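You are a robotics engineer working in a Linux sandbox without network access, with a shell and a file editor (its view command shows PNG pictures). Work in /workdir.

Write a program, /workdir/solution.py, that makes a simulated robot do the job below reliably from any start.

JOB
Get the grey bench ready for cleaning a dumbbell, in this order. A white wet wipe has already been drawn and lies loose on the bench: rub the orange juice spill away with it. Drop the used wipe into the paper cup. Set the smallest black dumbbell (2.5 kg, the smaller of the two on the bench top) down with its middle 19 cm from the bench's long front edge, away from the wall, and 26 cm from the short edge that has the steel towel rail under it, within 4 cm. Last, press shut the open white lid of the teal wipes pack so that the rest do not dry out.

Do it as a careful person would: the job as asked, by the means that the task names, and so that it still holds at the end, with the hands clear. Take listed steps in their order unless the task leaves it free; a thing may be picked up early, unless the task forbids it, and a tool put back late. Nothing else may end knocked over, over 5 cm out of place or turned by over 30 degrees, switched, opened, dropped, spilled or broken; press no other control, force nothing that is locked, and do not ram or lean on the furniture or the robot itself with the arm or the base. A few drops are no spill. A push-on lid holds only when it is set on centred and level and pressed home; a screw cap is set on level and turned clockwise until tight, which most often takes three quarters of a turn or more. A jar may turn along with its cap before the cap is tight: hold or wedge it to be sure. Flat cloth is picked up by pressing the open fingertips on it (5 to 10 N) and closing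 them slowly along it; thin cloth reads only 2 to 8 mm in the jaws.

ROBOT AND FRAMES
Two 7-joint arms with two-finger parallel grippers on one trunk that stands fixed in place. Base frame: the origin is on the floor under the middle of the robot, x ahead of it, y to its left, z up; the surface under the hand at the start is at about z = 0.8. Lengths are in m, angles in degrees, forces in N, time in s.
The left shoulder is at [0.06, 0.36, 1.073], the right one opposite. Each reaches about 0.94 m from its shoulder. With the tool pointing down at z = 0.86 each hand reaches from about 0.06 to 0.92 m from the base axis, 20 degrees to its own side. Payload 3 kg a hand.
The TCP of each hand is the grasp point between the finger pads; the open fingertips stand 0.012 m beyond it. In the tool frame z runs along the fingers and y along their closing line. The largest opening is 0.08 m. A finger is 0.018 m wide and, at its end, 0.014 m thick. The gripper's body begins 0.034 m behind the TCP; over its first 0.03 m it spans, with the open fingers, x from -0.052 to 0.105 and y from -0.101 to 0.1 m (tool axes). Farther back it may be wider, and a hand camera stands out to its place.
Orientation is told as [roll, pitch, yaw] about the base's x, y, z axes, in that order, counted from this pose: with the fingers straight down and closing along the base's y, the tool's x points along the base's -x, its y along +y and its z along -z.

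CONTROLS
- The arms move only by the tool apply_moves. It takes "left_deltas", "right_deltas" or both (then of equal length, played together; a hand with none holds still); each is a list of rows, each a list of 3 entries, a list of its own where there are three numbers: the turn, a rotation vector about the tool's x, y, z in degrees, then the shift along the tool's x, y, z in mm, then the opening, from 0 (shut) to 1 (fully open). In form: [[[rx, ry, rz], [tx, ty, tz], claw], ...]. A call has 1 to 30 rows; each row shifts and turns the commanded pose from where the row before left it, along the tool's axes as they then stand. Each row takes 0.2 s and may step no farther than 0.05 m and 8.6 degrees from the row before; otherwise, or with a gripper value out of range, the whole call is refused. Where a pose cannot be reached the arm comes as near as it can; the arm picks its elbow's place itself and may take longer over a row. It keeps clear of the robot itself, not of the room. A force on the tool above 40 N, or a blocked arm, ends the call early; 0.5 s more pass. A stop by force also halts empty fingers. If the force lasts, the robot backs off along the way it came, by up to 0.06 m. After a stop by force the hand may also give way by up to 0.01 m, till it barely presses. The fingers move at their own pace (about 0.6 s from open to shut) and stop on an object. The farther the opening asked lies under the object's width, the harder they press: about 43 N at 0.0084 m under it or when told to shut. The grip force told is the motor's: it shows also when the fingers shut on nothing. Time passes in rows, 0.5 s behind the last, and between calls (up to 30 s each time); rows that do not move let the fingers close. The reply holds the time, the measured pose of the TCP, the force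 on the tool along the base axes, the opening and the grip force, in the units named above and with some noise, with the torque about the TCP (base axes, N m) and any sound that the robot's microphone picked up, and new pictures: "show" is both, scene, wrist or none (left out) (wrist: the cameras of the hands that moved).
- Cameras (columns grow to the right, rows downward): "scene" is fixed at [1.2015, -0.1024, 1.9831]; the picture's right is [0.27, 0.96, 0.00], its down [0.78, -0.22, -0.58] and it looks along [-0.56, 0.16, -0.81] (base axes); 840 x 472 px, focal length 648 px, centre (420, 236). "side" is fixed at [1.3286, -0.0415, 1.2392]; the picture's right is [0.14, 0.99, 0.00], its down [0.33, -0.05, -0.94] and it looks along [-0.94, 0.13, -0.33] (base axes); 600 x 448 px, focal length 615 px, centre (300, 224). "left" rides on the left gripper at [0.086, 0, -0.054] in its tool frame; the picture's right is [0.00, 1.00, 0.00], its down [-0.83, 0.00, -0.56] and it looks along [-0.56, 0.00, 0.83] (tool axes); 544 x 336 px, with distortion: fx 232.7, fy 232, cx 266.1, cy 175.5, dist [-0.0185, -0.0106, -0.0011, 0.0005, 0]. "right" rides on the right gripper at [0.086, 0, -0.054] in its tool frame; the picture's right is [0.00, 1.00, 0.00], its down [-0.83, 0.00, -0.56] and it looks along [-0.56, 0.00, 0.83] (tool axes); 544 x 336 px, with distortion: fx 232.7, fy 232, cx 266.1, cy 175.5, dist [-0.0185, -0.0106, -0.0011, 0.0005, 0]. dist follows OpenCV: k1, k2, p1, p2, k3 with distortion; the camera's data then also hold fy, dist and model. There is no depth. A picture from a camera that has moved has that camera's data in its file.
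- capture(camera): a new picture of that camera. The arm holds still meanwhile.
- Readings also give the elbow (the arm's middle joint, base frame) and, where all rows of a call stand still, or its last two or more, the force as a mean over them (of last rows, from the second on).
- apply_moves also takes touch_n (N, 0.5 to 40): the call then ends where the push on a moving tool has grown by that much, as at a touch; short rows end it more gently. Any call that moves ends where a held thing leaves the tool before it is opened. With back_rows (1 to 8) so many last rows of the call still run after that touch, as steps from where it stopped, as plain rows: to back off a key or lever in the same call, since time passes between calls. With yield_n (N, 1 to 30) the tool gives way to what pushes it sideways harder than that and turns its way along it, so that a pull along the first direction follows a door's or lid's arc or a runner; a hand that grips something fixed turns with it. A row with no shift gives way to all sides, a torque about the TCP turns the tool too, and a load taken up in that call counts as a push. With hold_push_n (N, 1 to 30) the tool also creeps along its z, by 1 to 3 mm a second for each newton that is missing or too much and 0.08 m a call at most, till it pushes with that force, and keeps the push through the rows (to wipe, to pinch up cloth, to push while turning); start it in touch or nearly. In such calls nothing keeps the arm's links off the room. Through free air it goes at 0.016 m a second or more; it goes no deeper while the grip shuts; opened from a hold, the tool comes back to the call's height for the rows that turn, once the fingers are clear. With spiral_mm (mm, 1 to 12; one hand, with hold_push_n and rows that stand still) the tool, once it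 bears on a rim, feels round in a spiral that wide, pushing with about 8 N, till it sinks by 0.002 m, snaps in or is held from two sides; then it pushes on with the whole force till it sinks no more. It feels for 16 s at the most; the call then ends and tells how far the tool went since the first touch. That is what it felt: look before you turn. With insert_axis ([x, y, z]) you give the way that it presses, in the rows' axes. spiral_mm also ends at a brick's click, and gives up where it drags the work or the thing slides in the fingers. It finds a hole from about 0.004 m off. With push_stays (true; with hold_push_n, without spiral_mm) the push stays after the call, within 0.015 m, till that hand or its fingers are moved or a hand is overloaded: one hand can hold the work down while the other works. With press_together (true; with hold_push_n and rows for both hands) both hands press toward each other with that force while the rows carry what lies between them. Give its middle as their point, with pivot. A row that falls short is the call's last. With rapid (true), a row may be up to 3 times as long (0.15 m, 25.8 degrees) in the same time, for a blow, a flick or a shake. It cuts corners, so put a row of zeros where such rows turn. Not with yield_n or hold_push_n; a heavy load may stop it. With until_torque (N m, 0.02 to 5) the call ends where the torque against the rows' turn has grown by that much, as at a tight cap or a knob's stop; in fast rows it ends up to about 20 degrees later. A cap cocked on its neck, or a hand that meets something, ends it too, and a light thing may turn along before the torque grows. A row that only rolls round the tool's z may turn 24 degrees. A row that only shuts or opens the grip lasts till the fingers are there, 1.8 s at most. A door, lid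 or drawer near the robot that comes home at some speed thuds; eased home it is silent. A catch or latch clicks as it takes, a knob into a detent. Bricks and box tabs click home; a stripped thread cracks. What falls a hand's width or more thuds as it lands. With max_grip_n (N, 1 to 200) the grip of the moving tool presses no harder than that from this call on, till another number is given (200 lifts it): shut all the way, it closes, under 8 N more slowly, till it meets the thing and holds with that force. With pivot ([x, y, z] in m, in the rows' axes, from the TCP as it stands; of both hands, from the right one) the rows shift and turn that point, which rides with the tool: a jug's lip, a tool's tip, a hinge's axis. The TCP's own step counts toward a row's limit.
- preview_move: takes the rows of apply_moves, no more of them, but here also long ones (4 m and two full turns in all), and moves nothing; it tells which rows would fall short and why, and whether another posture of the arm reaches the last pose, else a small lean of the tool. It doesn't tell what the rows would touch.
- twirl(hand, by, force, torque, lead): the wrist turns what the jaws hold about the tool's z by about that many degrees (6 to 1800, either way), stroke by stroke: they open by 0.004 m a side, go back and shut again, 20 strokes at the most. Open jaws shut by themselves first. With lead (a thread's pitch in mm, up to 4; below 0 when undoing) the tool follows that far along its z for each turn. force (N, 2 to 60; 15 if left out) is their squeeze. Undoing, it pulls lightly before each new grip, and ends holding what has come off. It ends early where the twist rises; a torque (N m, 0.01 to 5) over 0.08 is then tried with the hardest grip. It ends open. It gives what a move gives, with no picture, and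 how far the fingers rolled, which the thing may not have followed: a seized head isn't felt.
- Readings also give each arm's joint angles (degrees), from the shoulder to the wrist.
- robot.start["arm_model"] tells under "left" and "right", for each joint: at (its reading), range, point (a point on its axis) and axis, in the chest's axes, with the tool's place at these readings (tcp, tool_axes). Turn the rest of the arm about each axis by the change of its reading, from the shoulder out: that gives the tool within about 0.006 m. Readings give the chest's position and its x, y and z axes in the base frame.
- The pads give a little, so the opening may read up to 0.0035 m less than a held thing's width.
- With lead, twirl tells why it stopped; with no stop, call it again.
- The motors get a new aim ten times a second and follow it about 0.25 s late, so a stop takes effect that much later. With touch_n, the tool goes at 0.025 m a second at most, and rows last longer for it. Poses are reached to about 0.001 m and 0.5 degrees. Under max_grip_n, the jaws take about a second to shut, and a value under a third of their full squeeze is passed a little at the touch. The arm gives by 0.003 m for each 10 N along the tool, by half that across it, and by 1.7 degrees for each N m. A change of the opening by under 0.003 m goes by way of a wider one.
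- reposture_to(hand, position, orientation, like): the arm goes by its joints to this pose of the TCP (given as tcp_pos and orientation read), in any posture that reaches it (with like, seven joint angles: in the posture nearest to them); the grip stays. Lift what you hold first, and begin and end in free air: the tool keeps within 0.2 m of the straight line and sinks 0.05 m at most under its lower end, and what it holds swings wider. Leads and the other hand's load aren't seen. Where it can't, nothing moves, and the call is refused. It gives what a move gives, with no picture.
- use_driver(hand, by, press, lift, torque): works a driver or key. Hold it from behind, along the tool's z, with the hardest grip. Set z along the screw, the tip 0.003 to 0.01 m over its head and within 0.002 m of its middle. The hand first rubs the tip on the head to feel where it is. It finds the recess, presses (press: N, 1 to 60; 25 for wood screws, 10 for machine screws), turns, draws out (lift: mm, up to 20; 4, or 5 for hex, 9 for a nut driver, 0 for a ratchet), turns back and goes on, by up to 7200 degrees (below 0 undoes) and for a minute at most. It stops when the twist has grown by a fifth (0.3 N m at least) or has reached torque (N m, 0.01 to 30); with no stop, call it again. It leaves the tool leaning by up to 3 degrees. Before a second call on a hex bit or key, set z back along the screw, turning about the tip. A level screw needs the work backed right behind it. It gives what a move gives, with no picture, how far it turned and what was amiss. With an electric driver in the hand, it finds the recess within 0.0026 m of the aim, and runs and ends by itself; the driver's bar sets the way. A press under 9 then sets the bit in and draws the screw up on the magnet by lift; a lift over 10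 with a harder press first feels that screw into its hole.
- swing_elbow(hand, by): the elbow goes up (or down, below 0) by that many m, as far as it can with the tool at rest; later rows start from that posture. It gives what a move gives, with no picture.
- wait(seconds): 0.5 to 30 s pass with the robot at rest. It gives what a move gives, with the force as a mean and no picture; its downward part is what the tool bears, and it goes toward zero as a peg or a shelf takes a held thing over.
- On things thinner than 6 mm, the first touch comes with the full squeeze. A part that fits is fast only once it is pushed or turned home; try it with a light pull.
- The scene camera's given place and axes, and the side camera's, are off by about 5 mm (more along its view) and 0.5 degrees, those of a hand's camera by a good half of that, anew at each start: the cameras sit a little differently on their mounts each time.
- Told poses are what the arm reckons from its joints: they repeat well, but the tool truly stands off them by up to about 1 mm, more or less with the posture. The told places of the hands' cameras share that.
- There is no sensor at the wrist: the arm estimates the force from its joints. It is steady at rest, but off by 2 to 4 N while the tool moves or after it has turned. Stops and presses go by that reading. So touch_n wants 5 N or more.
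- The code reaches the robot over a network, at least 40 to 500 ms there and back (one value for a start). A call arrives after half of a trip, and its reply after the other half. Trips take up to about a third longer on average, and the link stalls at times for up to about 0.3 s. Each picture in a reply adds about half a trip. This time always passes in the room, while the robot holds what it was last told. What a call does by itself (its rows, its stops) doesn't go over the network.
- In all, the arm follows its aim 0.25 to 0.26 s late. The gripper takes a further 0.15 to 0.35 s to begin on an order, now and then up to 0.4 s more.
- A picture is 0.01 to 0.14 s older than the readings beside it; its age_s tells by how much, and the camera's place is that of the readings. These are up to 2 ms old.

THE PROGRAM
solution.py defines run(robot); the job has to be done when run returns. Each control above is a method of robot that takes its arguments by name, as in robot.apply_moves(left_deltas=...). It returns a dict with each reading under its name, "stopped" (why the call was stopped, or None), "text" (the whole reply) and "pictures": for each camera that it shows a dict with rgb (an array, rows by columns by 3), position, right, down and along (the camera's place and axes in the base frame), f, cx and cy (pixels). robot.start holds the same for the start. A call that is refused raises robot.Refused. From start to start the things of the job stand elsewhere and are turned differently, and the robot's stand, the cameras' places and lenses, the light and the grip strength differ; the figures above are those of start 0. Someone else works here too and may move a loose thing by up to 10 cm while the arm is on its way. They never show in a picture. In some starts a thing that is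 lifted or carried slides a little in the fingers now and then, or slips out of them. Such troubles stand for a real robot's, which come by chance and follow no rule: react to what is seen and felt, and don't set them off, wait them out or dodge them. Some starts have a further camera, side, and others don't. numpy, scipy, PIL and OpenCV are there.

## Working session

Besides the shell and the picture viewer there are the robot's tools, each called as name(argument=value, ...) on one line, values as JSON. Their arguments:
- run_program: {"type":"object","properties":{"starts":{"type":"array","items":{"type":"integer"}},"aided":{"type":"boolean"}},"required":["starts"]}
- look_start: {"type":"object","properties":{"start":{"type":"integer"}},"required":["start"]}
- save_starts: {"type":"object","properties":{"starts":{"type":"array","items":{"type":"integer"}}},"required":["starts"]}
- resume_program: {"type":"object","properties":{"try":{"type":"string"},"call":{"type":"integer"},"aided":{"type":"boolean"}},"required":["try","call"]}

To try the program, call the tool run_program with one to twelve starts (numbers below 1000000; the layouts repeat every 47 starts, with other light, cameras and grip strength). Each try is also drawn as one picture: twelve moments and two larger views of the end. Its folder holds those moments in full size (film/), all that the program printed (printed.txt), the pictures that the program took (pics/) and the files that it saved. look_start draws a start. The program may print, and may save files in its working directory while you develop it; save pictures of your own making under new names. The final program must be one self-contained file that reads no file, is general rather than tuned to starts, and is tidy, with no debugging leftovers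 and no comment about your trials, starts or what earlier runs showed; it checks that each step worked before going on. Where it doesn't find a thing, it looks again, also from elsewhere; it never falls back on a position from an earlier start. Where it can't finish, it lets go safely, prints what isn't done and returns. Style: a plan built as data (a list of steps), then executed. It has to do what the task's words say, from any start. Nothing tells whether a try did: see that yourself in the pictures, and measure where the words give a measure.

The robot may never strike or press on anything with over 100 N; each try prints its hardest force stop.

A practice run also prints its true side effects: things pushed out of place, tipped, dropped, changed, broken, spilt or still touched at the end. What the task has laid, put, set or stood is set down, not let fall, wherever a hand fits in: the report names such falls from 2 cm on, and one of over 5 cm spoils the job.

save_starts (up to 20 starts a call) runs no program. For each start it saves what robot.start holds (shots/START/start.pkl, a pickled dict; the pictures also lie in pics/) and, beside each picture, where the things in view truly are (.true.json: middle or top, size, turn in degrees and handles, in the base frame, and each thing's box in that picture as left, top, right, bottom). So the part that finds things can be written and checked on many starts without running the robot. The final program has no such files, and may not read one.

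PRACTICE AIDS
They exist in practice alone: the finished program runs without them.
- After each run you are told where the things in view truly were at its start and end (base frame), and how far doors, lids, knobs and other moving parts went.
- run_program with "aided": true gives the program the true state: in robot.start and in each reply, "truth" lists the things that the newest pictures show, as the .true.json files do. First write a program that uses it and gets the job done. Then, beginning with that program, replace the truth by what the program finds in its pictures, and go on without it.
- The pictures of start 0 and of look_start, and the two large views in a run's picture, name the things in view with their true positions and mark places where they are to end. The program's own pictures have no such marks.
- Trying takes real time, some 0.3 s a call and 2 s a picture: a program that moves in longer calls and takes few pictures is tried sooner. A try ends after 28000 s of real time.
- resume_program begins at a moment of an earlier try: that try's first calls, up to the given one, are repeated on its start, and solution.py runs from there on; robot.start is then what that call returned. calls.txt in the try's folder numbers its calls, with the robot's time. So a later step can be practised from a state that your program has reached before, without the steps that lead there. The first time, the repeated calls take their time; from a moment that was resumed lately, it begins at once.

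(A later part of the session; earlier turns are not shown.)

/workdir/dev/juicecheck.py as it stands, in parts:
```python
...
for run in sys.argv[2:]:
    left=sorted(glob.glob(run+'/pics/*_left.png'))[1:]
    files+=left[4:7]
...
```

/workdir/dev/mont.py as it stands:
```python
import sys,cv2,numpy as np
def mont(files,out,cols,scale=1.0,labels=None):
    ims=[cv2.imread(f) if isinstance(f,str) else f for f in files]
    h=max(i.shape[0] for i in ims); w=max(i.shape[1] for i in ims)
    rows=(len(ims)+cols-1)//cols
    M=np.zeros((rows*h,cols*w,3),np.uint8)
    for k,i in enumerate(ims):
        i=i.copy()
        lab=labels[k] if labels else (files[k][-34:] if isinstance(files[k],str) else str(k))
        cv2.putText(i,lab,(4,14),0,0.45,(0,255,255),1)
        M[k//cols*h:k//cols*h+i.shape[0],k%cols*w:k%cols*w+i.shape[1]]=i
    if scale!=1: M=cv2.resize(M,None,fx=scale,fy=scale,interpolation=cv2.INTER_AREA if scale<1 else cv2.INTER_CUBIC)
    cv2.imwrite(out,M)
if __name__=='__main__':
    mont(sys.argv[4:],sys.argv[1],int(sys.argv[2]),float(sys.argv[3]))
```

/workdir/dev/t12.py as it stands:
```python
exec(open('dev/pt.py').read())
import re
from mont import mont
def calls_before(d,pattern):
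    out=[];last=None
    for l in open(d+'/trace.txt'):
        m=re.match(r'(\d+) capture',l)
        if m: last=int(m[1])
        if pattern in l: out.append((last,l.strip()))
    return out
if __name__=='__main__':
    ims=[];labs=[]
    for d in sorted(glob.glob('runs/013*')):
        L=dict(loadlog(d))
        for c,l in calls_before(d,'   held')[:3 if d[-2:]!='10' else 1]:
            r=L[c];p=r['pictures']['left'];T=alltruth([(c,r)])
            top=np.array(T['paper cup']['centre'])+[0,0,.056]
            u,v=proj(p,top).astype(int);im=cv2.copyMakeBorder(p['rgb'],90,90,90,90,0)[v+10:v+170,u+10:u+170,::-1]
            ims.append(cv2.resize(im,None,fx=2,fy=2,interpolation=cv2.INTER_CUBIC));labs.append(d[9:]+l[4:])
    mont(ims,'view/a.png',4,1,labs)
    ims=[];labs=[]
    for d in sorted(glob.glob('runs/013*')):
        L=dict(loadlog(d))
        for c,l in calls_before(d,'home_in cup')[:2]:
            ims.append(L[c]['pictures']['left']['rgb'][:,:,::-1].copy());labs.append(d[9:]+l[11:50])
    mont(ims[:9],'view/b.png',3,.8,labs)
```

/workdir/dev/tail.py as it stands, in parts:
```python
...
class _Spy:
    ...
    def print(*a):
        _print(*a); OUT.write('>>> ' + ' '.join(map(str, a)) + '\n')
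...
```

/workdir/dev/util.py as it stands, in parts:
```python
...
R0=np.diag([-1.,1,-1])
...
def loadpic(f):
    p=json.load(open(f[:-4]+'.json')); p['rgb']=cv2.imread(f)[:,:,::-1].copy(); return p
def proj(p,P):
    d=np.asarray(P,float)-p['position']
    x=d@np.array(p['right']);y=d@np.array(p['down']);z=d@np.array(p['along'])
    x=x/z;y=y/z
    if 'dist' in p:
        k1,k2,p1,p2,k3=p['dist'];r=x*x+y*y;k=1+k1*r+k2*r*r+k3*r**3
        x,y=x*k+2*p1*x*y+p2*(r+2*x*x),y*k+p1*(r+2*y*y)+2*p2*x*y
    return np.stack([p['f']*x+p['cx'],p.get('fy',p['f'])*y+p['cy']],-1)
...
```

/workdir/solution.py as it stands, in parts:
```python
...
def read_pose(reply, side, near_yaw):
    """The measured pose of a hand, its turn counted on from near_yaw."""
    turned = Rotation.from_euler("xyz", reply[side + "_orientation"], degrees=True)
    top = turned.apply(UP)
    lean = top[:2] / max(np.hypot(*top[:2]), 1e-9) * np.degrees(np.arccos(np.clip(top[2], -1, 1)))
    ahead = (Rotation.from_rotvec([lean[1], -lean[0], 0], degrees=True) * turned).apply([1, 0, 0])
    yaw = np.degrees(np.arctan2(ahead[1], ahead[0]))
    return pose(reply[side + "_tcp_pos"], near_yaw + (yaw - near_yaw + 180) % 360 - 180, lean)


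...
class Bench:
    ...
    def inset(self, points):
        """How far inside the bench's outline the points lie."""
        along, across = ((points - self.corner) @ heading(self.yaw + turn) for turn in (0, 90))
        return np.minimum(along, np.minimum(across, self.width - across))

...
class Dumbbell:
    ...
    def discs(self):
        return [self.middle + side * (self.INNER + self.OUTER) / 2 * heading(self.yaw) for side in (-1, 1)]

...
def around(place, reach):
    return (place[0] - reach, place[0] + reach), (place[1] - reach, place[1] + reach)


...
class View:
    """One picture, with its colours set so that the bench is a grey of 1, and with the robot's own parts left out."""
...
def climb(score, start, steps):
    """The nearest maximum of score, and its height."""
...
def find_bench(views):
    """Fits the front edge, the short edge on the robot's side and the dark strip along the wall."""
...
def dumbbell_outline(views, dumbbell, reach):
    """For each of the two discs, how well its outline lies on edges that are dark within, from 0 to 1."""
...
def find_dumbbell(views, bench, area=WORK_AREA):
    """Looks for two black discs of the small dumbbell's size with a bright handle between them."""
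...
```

View /workdir/view/jc4.png

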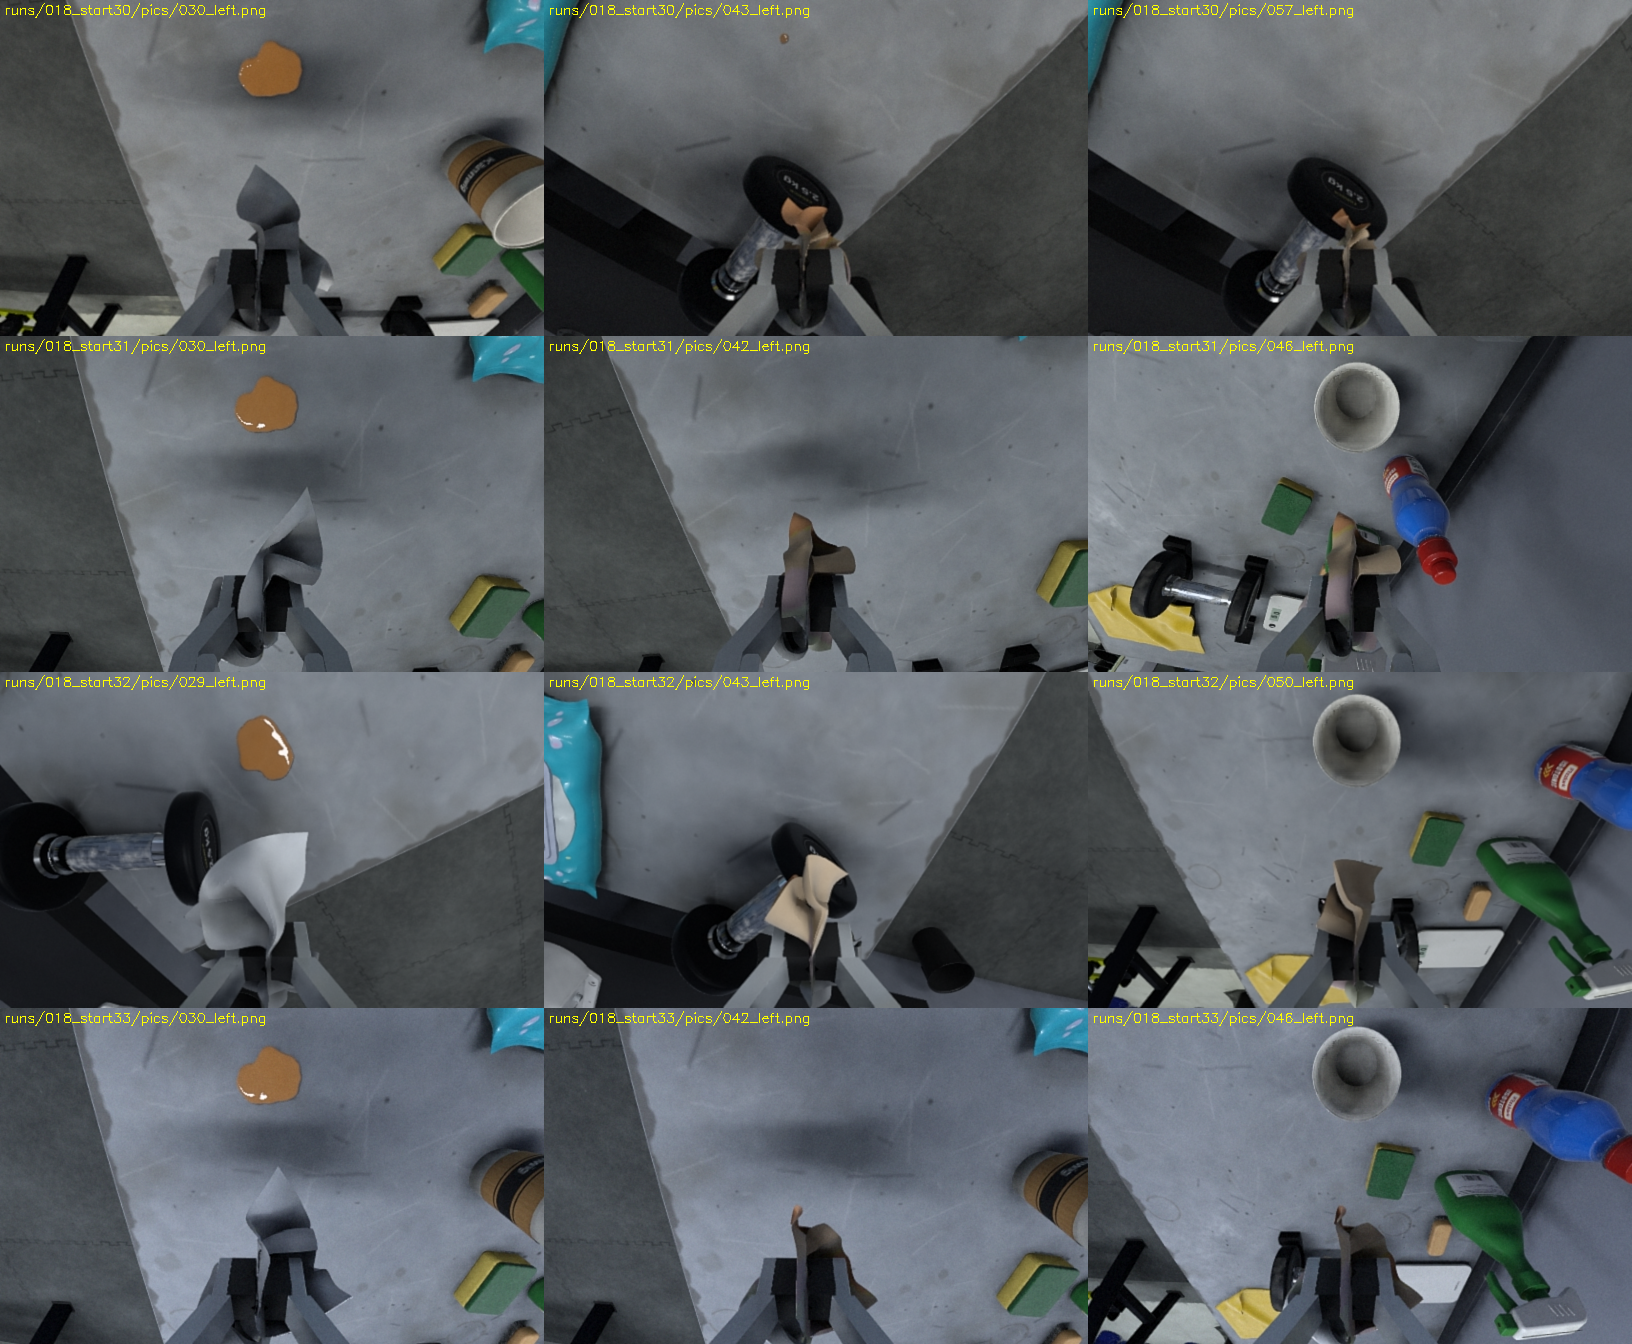

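View /workdir/view/jc5.png

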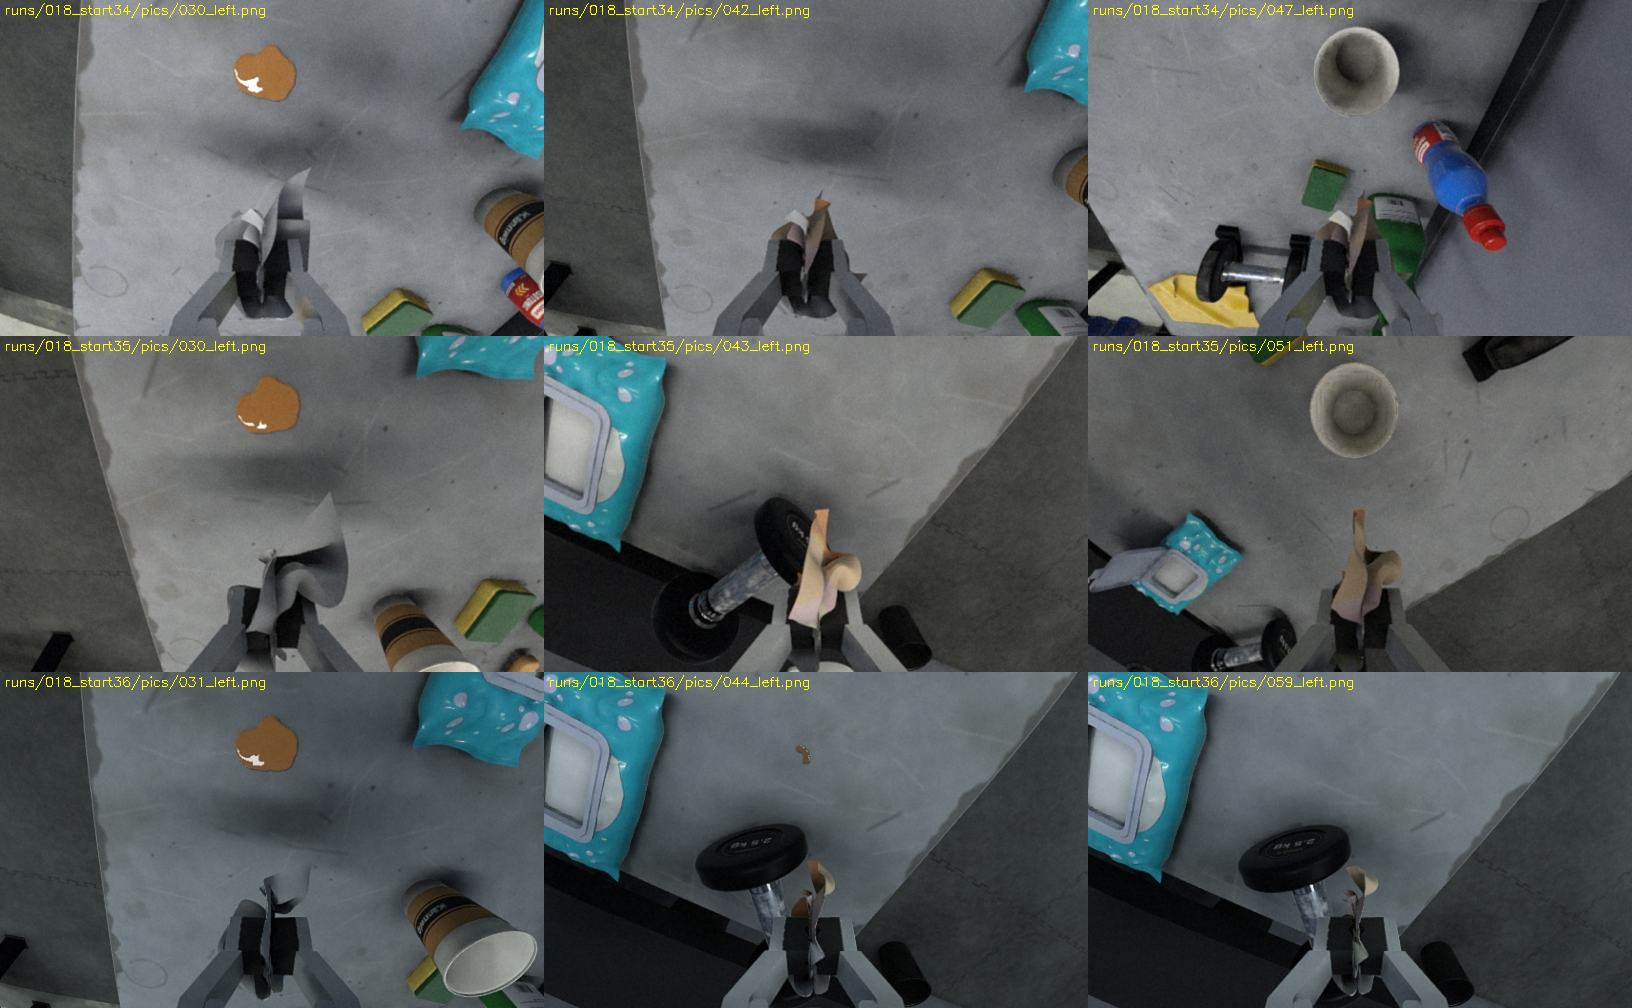

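View /workdir/view/jc6.png

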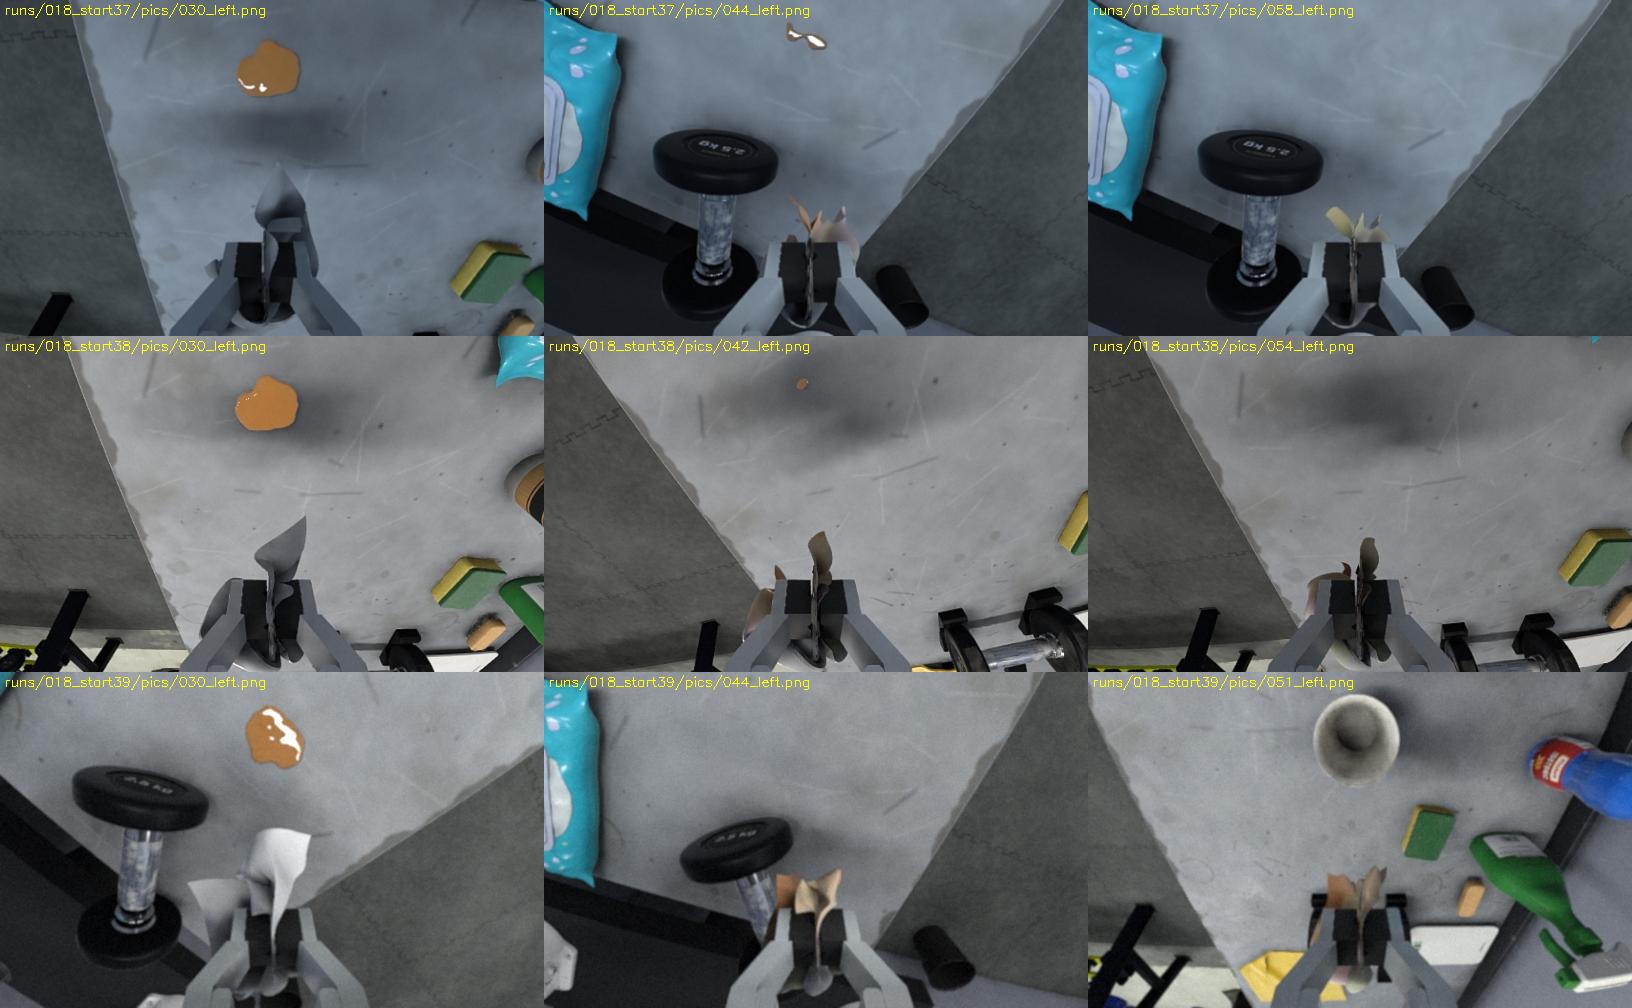

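```bash
cd /workdir && P=runs/018_start33/pics; python3 dev/mont.py view/s33.png 4 0.8 $P/{066,070,073,075,078,088,090,100,102,114,117,121,131,133,142,144,156,159,178,200}_right.png; P=runs/018_start35/pics; python3 dev/mont.py view/s35.png 4 0.8 $P/{070,073,085,088,099,102,122,145}_right.png; sed -n 55,85p runs/018_start35/calls.txt | tr '\n' ';'
```

```text
55 90.2 s preview_move;56 92.8 s apply_moves;57 93.0 s capture;58 93.4 s preview_move;59 94.9 s apply_moves;60 95.1 s capture;61 98.9 s apply_moves;62 100.1 s apply_moves;63 101.3 s apply_moves;64 103.0 s wait;65 104.3 s apply_moves;66 106.0 s apply_moves;67 107.4 s apply_moves;68 109.9 s apply_moves;69 110.1 s capture;70 112.1 s apply_moves;71 112.2 s capture;72 114.4 s apply_moves;73 115.8 s apply_moves;74 115.9 s capture;75 117.6 s apply_moves;76 117.8 s capture;77 120.9 s apply_moves;78 121.0 s preview_move;79 121.2 s preview_move;80 123.7 s apply_moves;81 123.9 s capture;82 124.3 s preview_move;83 125.7 s apply_moves;84 125.9 s capture;85 129.8 s apply_moves;
```

View /workdir/view/s33.png

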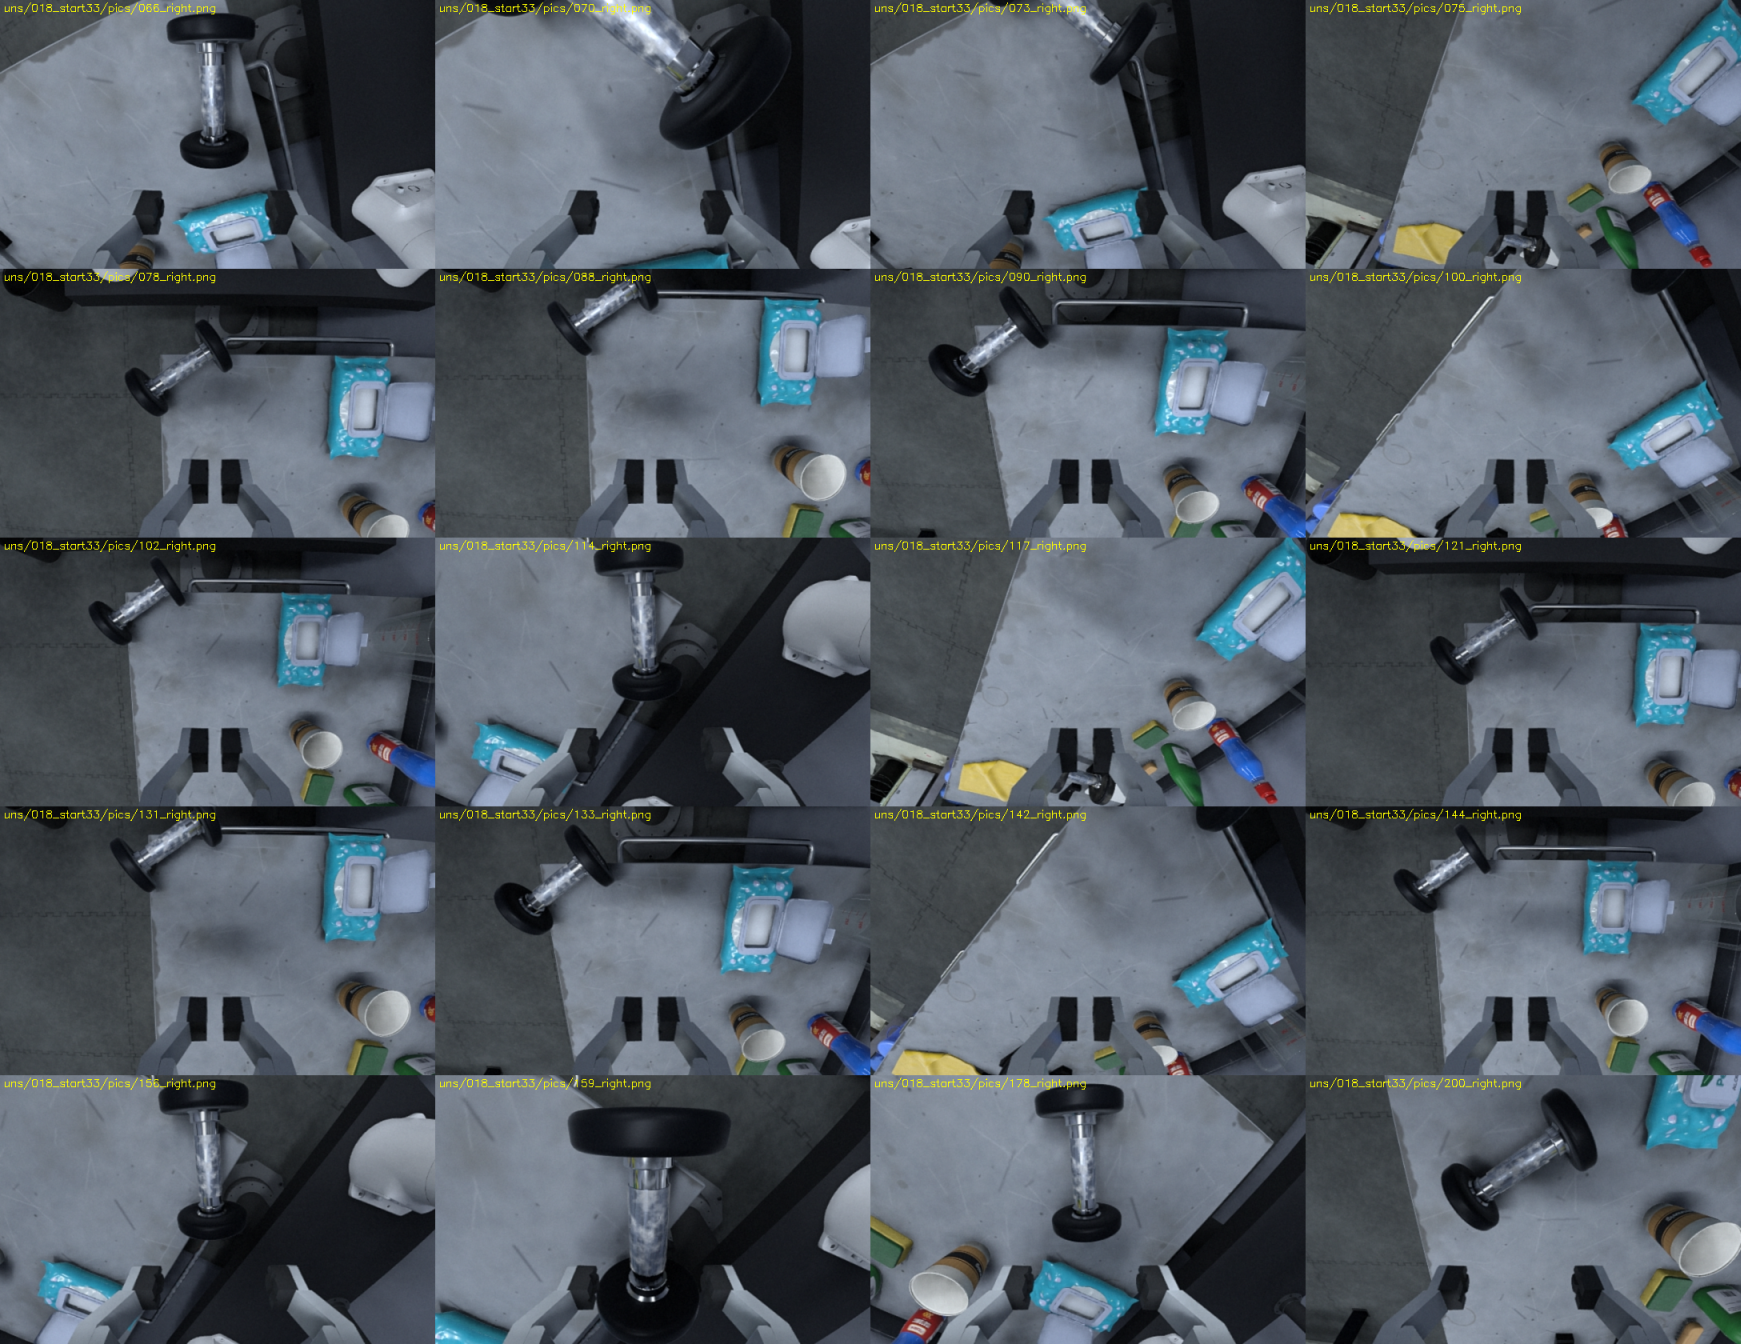

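View /workdir/view/s35.png

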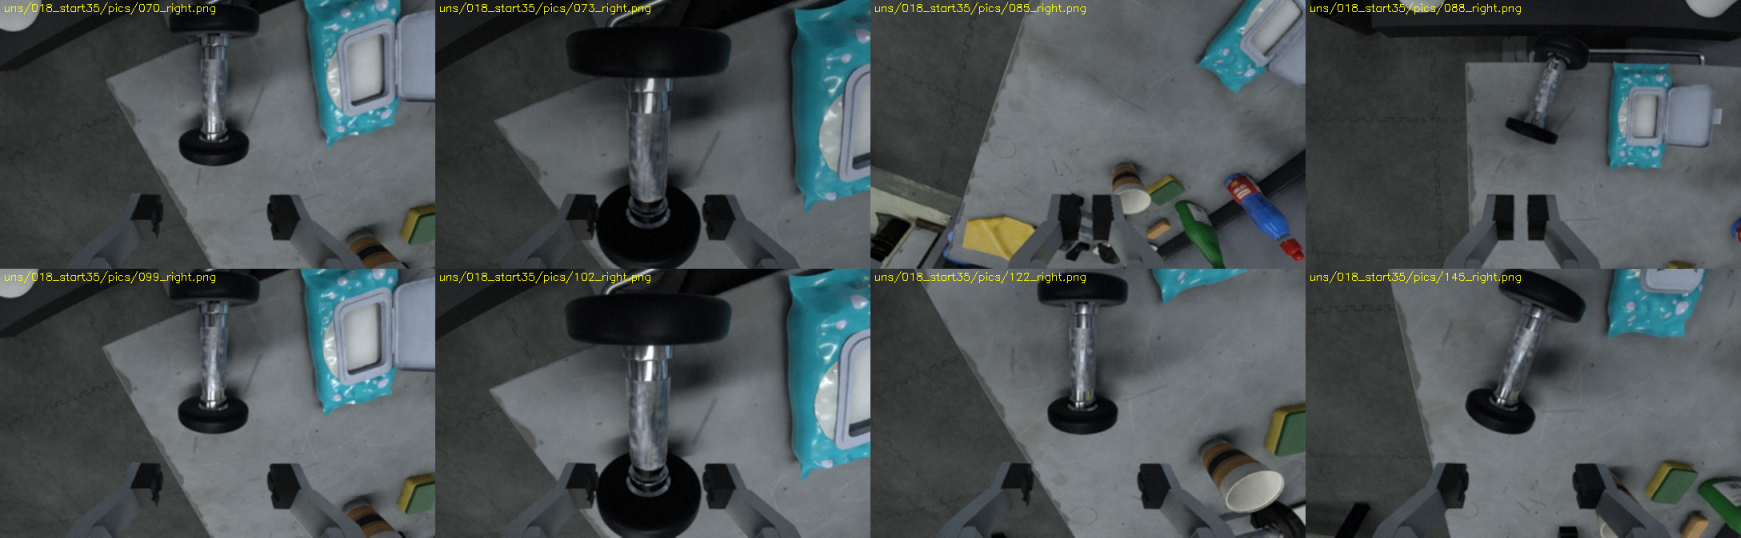

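```bash
cd /workdir; ls dev dev/parts; cat dev/build.sh; cat runs/018_start33/pics/114_right.json; ls shots | wc -l; ls runs | wc -l
```

```text
dev:
base0.py
build.sh
e1.py
e2.py
e3.py
e4.py
e5.py
e6.py
ed.py
fake.py
final_v1.py
inject.py
juicecheck.py
mont.py
parts
pt.py
surv.py
t1.py
t10.py
t11.py
t12.py
t13.py
t14.py
t15.py
t16.py
t2.py
t3.py
t4.py
t5.py
t6.py
t7.py
t8.py
t9.py
table.py
tail.py
util.py

dev/parts:
00_head.py
10_things.py
20_view.py
30_find.py
40_hand.py
50_job.py
60_steps.py
70_plan.py
#!/bin/sh
# dev build (with trace harness) or final build
cd /workdir
if [ "$1" = final ]; then cat dev/parts/[0-7]*.py | grep -v 'DEBUG\[' > solution.py
else (cat dev/parts/[0-7]*.py; echo 'DEBUG = {}'; cat dev/tail.py) > solution.py; fi
python3 -c "import ast;ast.parse(open('solution.py').read())" && wc -l solution.py
{"position": [0.377, -0.2216, 1.1155], "right": [-0.863, -0.5052, 0.0036], "down": [-0.4594, 0.7876, 0.4106], "along": [-0.2102, 0.3527, -0.9118], "f": 232.7, "cx": 266.1, "cy": 175.5, "fy": 232.0, "dist": [-0.0185, -0.0106, -0.0011, 0.0005, 0], "model": "radial", "age_s": 0.035}20
74
```

```bash
cd /workdir && cat dev/util.py; cat dev/t16.py | head -60; cat dev/ed.py; ls runs | tr '\n' ' '; nproc
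```

```text
import json,pickle,glob,os,numpy as np,cv2
from scipy.spatial.transform import Rotation as Rot
np.set_printoptions(precision=4,suppress=True,linewidth=200)
R0=np.diag([-1.,1,-1])
def toolR(o): return Rot.from_euler('xyz',o,degrees=True).as_matrix()@R0
def start(s): return pickle.load(open(f'/workdir/shots/{s}/start.pkl','rb'))
def truth(s):
    T={}
    for f in glob.glob(f'/workdir/shots/{s}/pics/*.true.json'):
        for t in json.load(open(f))['things']: T[t['name']]=t
    return T
def loadpic(f):
    p=json.load(open(f[:-4]+'.json')); p['rgb']=cv2.imread(f)[:,:,::-1].copy(); return p
def proj(p,P):
    d=np.asarray(P,float)-p['position']
    x=d@np.array(p['right']);y=d@np.array(p['down']);z=d@np.array(p['along'])
    x=x/z;y=y/z
    if 'dist' in p:
        k1,k2,p1,p2,k3=p['dist'];r=x*x+y*y;k=1+k1*r+k2*r*r+k3*r**3
        x,y=x*k+2*p1*x*y+p2*(r+2*x*x),y*k+p1*(r+2*y*y)+2*p2*x*y
    return np.stack([p['f']*x+p['cx'],p.get('fy',p['f'])*y+p['cy']],-1)
def ray(p,uv):
    uv=np.atleast_2d(np.array(uv,float))
    K=np.array([[p['f'],0,p['cx']],[0,p.get('fy',p['f']),p['cy']],[0,0,1]])
    n=cv2.undistortPoints(uv[:,None],K,np.array(p.get('dist',[0]*5),float))[:,0]
    return n[:,:1]*p['right']+n[:,1:]*p['down']+np.array(p['along'])
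def onplane(p,uv,n,p0):
    d=ray(p,uv);t=((np.array(p0)-p['position'])@n)/(d@n);return p['position']+d*t[:,None]
def ortho(p,O,U,V,nu,nv,step):
    u,v=np.meshgrid(np.arange(nu)*step,np.arange(nv)*step)
    P=np.array(O)+u[...,None]*np.array(U)+v[...,None]*np.array(V)
    uv=proj(p,P).astype(np.float32)
    return cv2.remap(p['rgb'],uv[...,0],uv[...,1],cv2.INTER_CUBIC)[:,:,::-1].copy()
def grid(im,step,every,u0,v0,su=1,sv=1):
    n=int(round(every/step))
    ov=im.copy()
    for i in range(0,im.shape[1],n): cv2.line(ov,(i,0),(i,im.shape[0]),(0,255,0),1)
    for j in range(0,im.shape[0],n): cv2.line(ov,(0,j),(im.shape[1],j),(0,255,0),1)
    im=cv2.addWeighted(im,.75,ov,.25,0)
    for i in range(0,im.shape[1],n): cv2.putText(im,'%d'%round(1000*(u0+su*i*step)),(i+1,im.shape[0]-4),0,.35,(0,255,255),1)
    for j in range(0,im.shape[0],n): cv2.putText(im,'%d'%round(1000*(v0+sv*j*step)),(1,j+10),0,.35,(0,255,255),1)
    return im
def loadlog(d):
    log=pickle.load(open(d+'/log.pkl','rb'));out=[]
    for tag,r in log:
        for p in r.get('pictures',{}).values(): p['rgb']=cv2.imdecode(p.pop('png'),1)
        out.append((tag,r))
    return out
def alltruth(log):
    T={}
    for tag,r in log:
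        for t in r.get('truth',[]): T.setdefault(t['name'],t)
    return T
exec(open('dev/t12.py').read().split("if __name__")[0])
class One(Dumbbell):
    def discs(s): return [Dumbbell.discs(s)[s.k]]*2
def per(V,D):
    out=[]
    for k in(0,1):
        o=One(D.middle,D.yaw);o.k=k;out.append(dumbbell_outline(V,o,.003))
    return out
R=[]
for d in sorted(glob.glob('runs/01[234]*')):
    log=loadlog(d);L=dict(log);g={};order=[c for c,_ in log]
    for c,r in log[:4]:
        cam=list(r['pictures'])[0];g.setdefault(cam,View(r,cam).grey)
    for c,l in calls_before(d,' dumbbell ['):
        m=re.match(r'(spot|home_in|notice_moves) dumbbell \[([^]]*)\] yaw=(\S+) score=\[([^]]*)\] err=\[([^]]*)\]',l)
        if not m: continue
        r=L[c];cam=list(r['pictures'])[0];cs=[c] if cam=='right' or m[1]=='notice_moves' else order[order.index(c)-3:order.index(c)+1]
        V=[View(L[k],list(L[k]['pictures'])[0],g[list(L[k]['pictures'])[0]]) for k in cs]
        D=Dumbbell(np.r_[np.array(m[2].split(),float),.854],float(m[3]))
        p=per(V,D);R.append((round(min(p),2),round(max(p),2),m[1],len(V),int(1000*np.linalg.norm(np.array(m[5].split(),float))),d[5:]))
for r in sorted(R)[:16]: print(*r)
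print(len(R),[r for r in R if r[4]>12])
def sub(path, old, new):
    path='/workdir/dev/'+(path if path.endswith('.py') else 'parts/'+[f for f in __import__('os').listdir('/workdir/dev/parts') if f.startswith(path)][0])
    s=open(path).read(); assert s.count(old)==1,(path,old,s.count(old)); open(path,'w').write(s.replace(old,new))
def cut(path, a, b, new):
    path='/workdir/dev/'+(path if path.endswith('.py') else 'parts/'+[f for f in __import__('os').listdir('/workdir/dev/parts') if f.startswith(path)][0])
    s=open(path).read(); i=s.index(a); j=s.index(b,i) if b else len(s); open(path,'w').write(s[:i]+new+s[j:])
002_start1 003_start0 004_start0 005_start0 006_start0 007_start1 007_start12 007_start15 007_start18 007_start19 007_start54 007_start56 007_start8 008_start0 008_start18 008_start9 009_start1 009_start18 009_start9 010_start13 010_start2 010_start55 010_start59 010_start6 010_start62 010_start66 010_start7 011_start55 012_start17 012_start3 012_start48 012_start51 012_start55 012_start57 012_start61 012_start65 013_start10 013_start11 013_start12 013_start14 013_start15 013_start16 013_start4 013_start5 014_start101 014_start102 014_start103 014_start106 014_start112 014_start113 014_start47 014_start58 015_start20 015_start21 015_start22 015_start23 015_start24 015_start25 015_start26 015_start27 015_start28 015_start29 016_start25 017_start25 018_start30 018_start31 018_start32 018_start33 018_start34 018_start35 018_start36 018_start37 018_start38 018_start39 2
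```

```bash
cd /workdir
cat > dev/off.py <<'EOF'
"""offline views from a run's pics folder"""
import sys,glob,os,json,types,importlib.util
sys.path.insert(0,'/workdir/dev')
from util import *
def load(path='/workdir/solution.py',name='S'):
    spec=importlib.util.spec_from_file_location(name,path); m=importlib.util.module_from_spec(spec); sys.modules[name]=m; spec.loader.exec_module(m); return m
CAMAX=np.array([[0,1,0],[-.829,0,-.559],[-.559,0,.829]])
def reply(f):
    cam=os.path.basename(f)[4:-4]; p=loadpic(f)
    A=np.array([p['right'],p['down'],p['along']]).T@CAMAX
    u,_,vt=np.linalg.svd(A);A=u@vt
    tcp=np.array(p['position'])-A@[.086,0,-.054]
    o=Rot.from_matrix(A@R0).as_euler('xyz',degrees=True)
    g=p['rgb'].mean(-1)
    def dk(w):
        P=np.array([[x,s*(w/2+.003),z] for s in(-1,1) for x in(-.004,0,.004) for z in (-.004,0,.004)])@A.T+tcp
        uv=proj(p,P).round().astype(int); return np.percentile(g[uv[:,1].clip(0,335),uv[:,0].clip(0,543)],75)
    w=min((.003,.008,.06,.08),key=dk)
    other='left' if cam=='right' else 'right'
    park={'left':[.58,.31,1.2],'right':[.45,-.38,1.15]}
    return cam,{'pictures':{cam:p},cam+'_tcp_pos':tcp,cam+'_orientation':o,cam+'_width':w,cam+'_elbow':[0,0,3],
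      other+'_tcp_pos':park[other],other+'_orientation':[0,0,0],other+'_width':.008,other+'_elbow':[.1,.36 if other=='left' else -.36,1.39]}
def views(S,run):
    out={};grey={}
    for f in sorted(glob.glob(run+'/pics/*_left.png')+glob.glob(run+'/pics/*_right.png')):
        n=int(os.path.basename(f)[:3])
        if n==0: continue
        cam,r=reply(f); v=S.View(r,cam,grey.get(cam)); grey[cam]=v.grey; v.cam=cam; v.n=n; v.rgb=r['pictures'][cam]['rgb']; v.w=r[cam+'_width']; v.tcp=r[cam+'_tcp_pos']; out[n]=v
    return out
EOF
cat > dev/t17.py <<'EOF'
from off import *
S=load()
V=views(S,'runs/018_start33'); ns=sorted(V)
b=S.find_bench([V[n] for n in ns[:4]]); print(b)
G=[V[n] for n in (78,90,102,114,121,133,144,156,159)]
num,sc=S.climb(lambda n:S.dumbbell_outline(G,S.Dumbbell(np.r_[n[:2],.854],n[2]),.008).mean(),[.35,-.2,122],np.array([.006,.006,4]))
num,sc=S.climb(lambda n:S.dumbbell_outline(G,S.Dumbbell(np.r_[n[:2],.854],n[2]),.003).mean(),num,np.array([.002,.002,2]))
D=S.Dumbbell(np.r_[num[:2],.854],num[2]);print(D,sc,b.inset(np.array(D.discs())))
for n in ns:
    if V[n].cam=='right' and 66<n<170:
        f=S.find_dumbbell([V[n]],b,S.around(D.middle,.22))
        print(n,V[n].w,S.dumbbell_outline([V[n]],D,.003).round(2),f and (f.middle-D.middle).round(3))
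for g in ((75,78,81,84),(88,90,94,96),(100,102,106,108),(117,121,125,127),(131,133,136,139),(142,144,148,150)):
    W=[V[n] for n in g];f=S.find_dumbbell(W,b)
    print(g,S.dumbbell_outline(W,D,.003).round(2),f and (f.middle-D.middle).round(3))
EOF
PYTHONPATH=dev python3 dev/t17.py
```

```text
Traceback (most recent call last):
  File "/workdir/dev/t17.py", line 1, in <module>
    from off import *
  File "/workdir/dev/off.py", line 4, in <module>
    from util import *
  File "/workdir/dev/util.py", line 1, in <module>
    import json,pickle,glob,os,numpy as np,cv2
ModuleNotFoundError: No module named 'cv2'
```

```bash
cd /workdir && echo $PYTHONPATH; python3 dev/t17.py
```

```text
Bench(corner=array([ 0.3206, -0.2398,  0.8   ]), yaw=np.float64(0.0), width=np.float64(0.7651528919928303))
Dumbbell(middle=array([ 0.3602, -0.1831,  0.854 ]), yaw=np.float64(123.78298186462548)) 0.21034071052348152 [-0.0095 -0.0048]
70 0.06 [0.04 0.14] None
73 0.06 [0.03 0.21] None
75 0.008 [0. 0.] None
78 0.008 [0.19 0.18] None
88 0.008 [0.17 0.11] None
90 0.008 [0.2  0.33] [0.001 0.    0.   ]
100 0.008 [0.   0.04] None
102 0.008 [0.18 0.19] [0.005 0.002 0.   ]
114 0.008 [0.2  0.16] [ 0.002 -0.004  0.   ]
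117 0.008 [0. 0.] None
121 0.008 [0.21 0.16] None
131 0.008 [0.16 0.1 ] None
133 0.008 [0.19 0.29] [0.001 0.    0.   ]
142 0.008 [0.   0.04] None
144 0.008 [0.19 0.2 ] [0.003 0.001 0.   ]
156 0.008 [0.17 0.18] [-0.001  0.002  0.   ]
159 0.003 [0.35 0.  ] None
(75, 78, 81, 84) [0.17 0.19] None
(88, 90, 94, 96) [0.16 0.2 ] None
(100, 102, 106, 108) [0.15 0.17] [-0.004 -0.005  0.   ]
(117, 121, 125, 127) [0.19 0.18] None
(131, 133, 136, 139) [0.15 0.2 ] None
(142, 144, 148, 150) [0.15 0.17] [-0.004 -0.005  0.   ]
```

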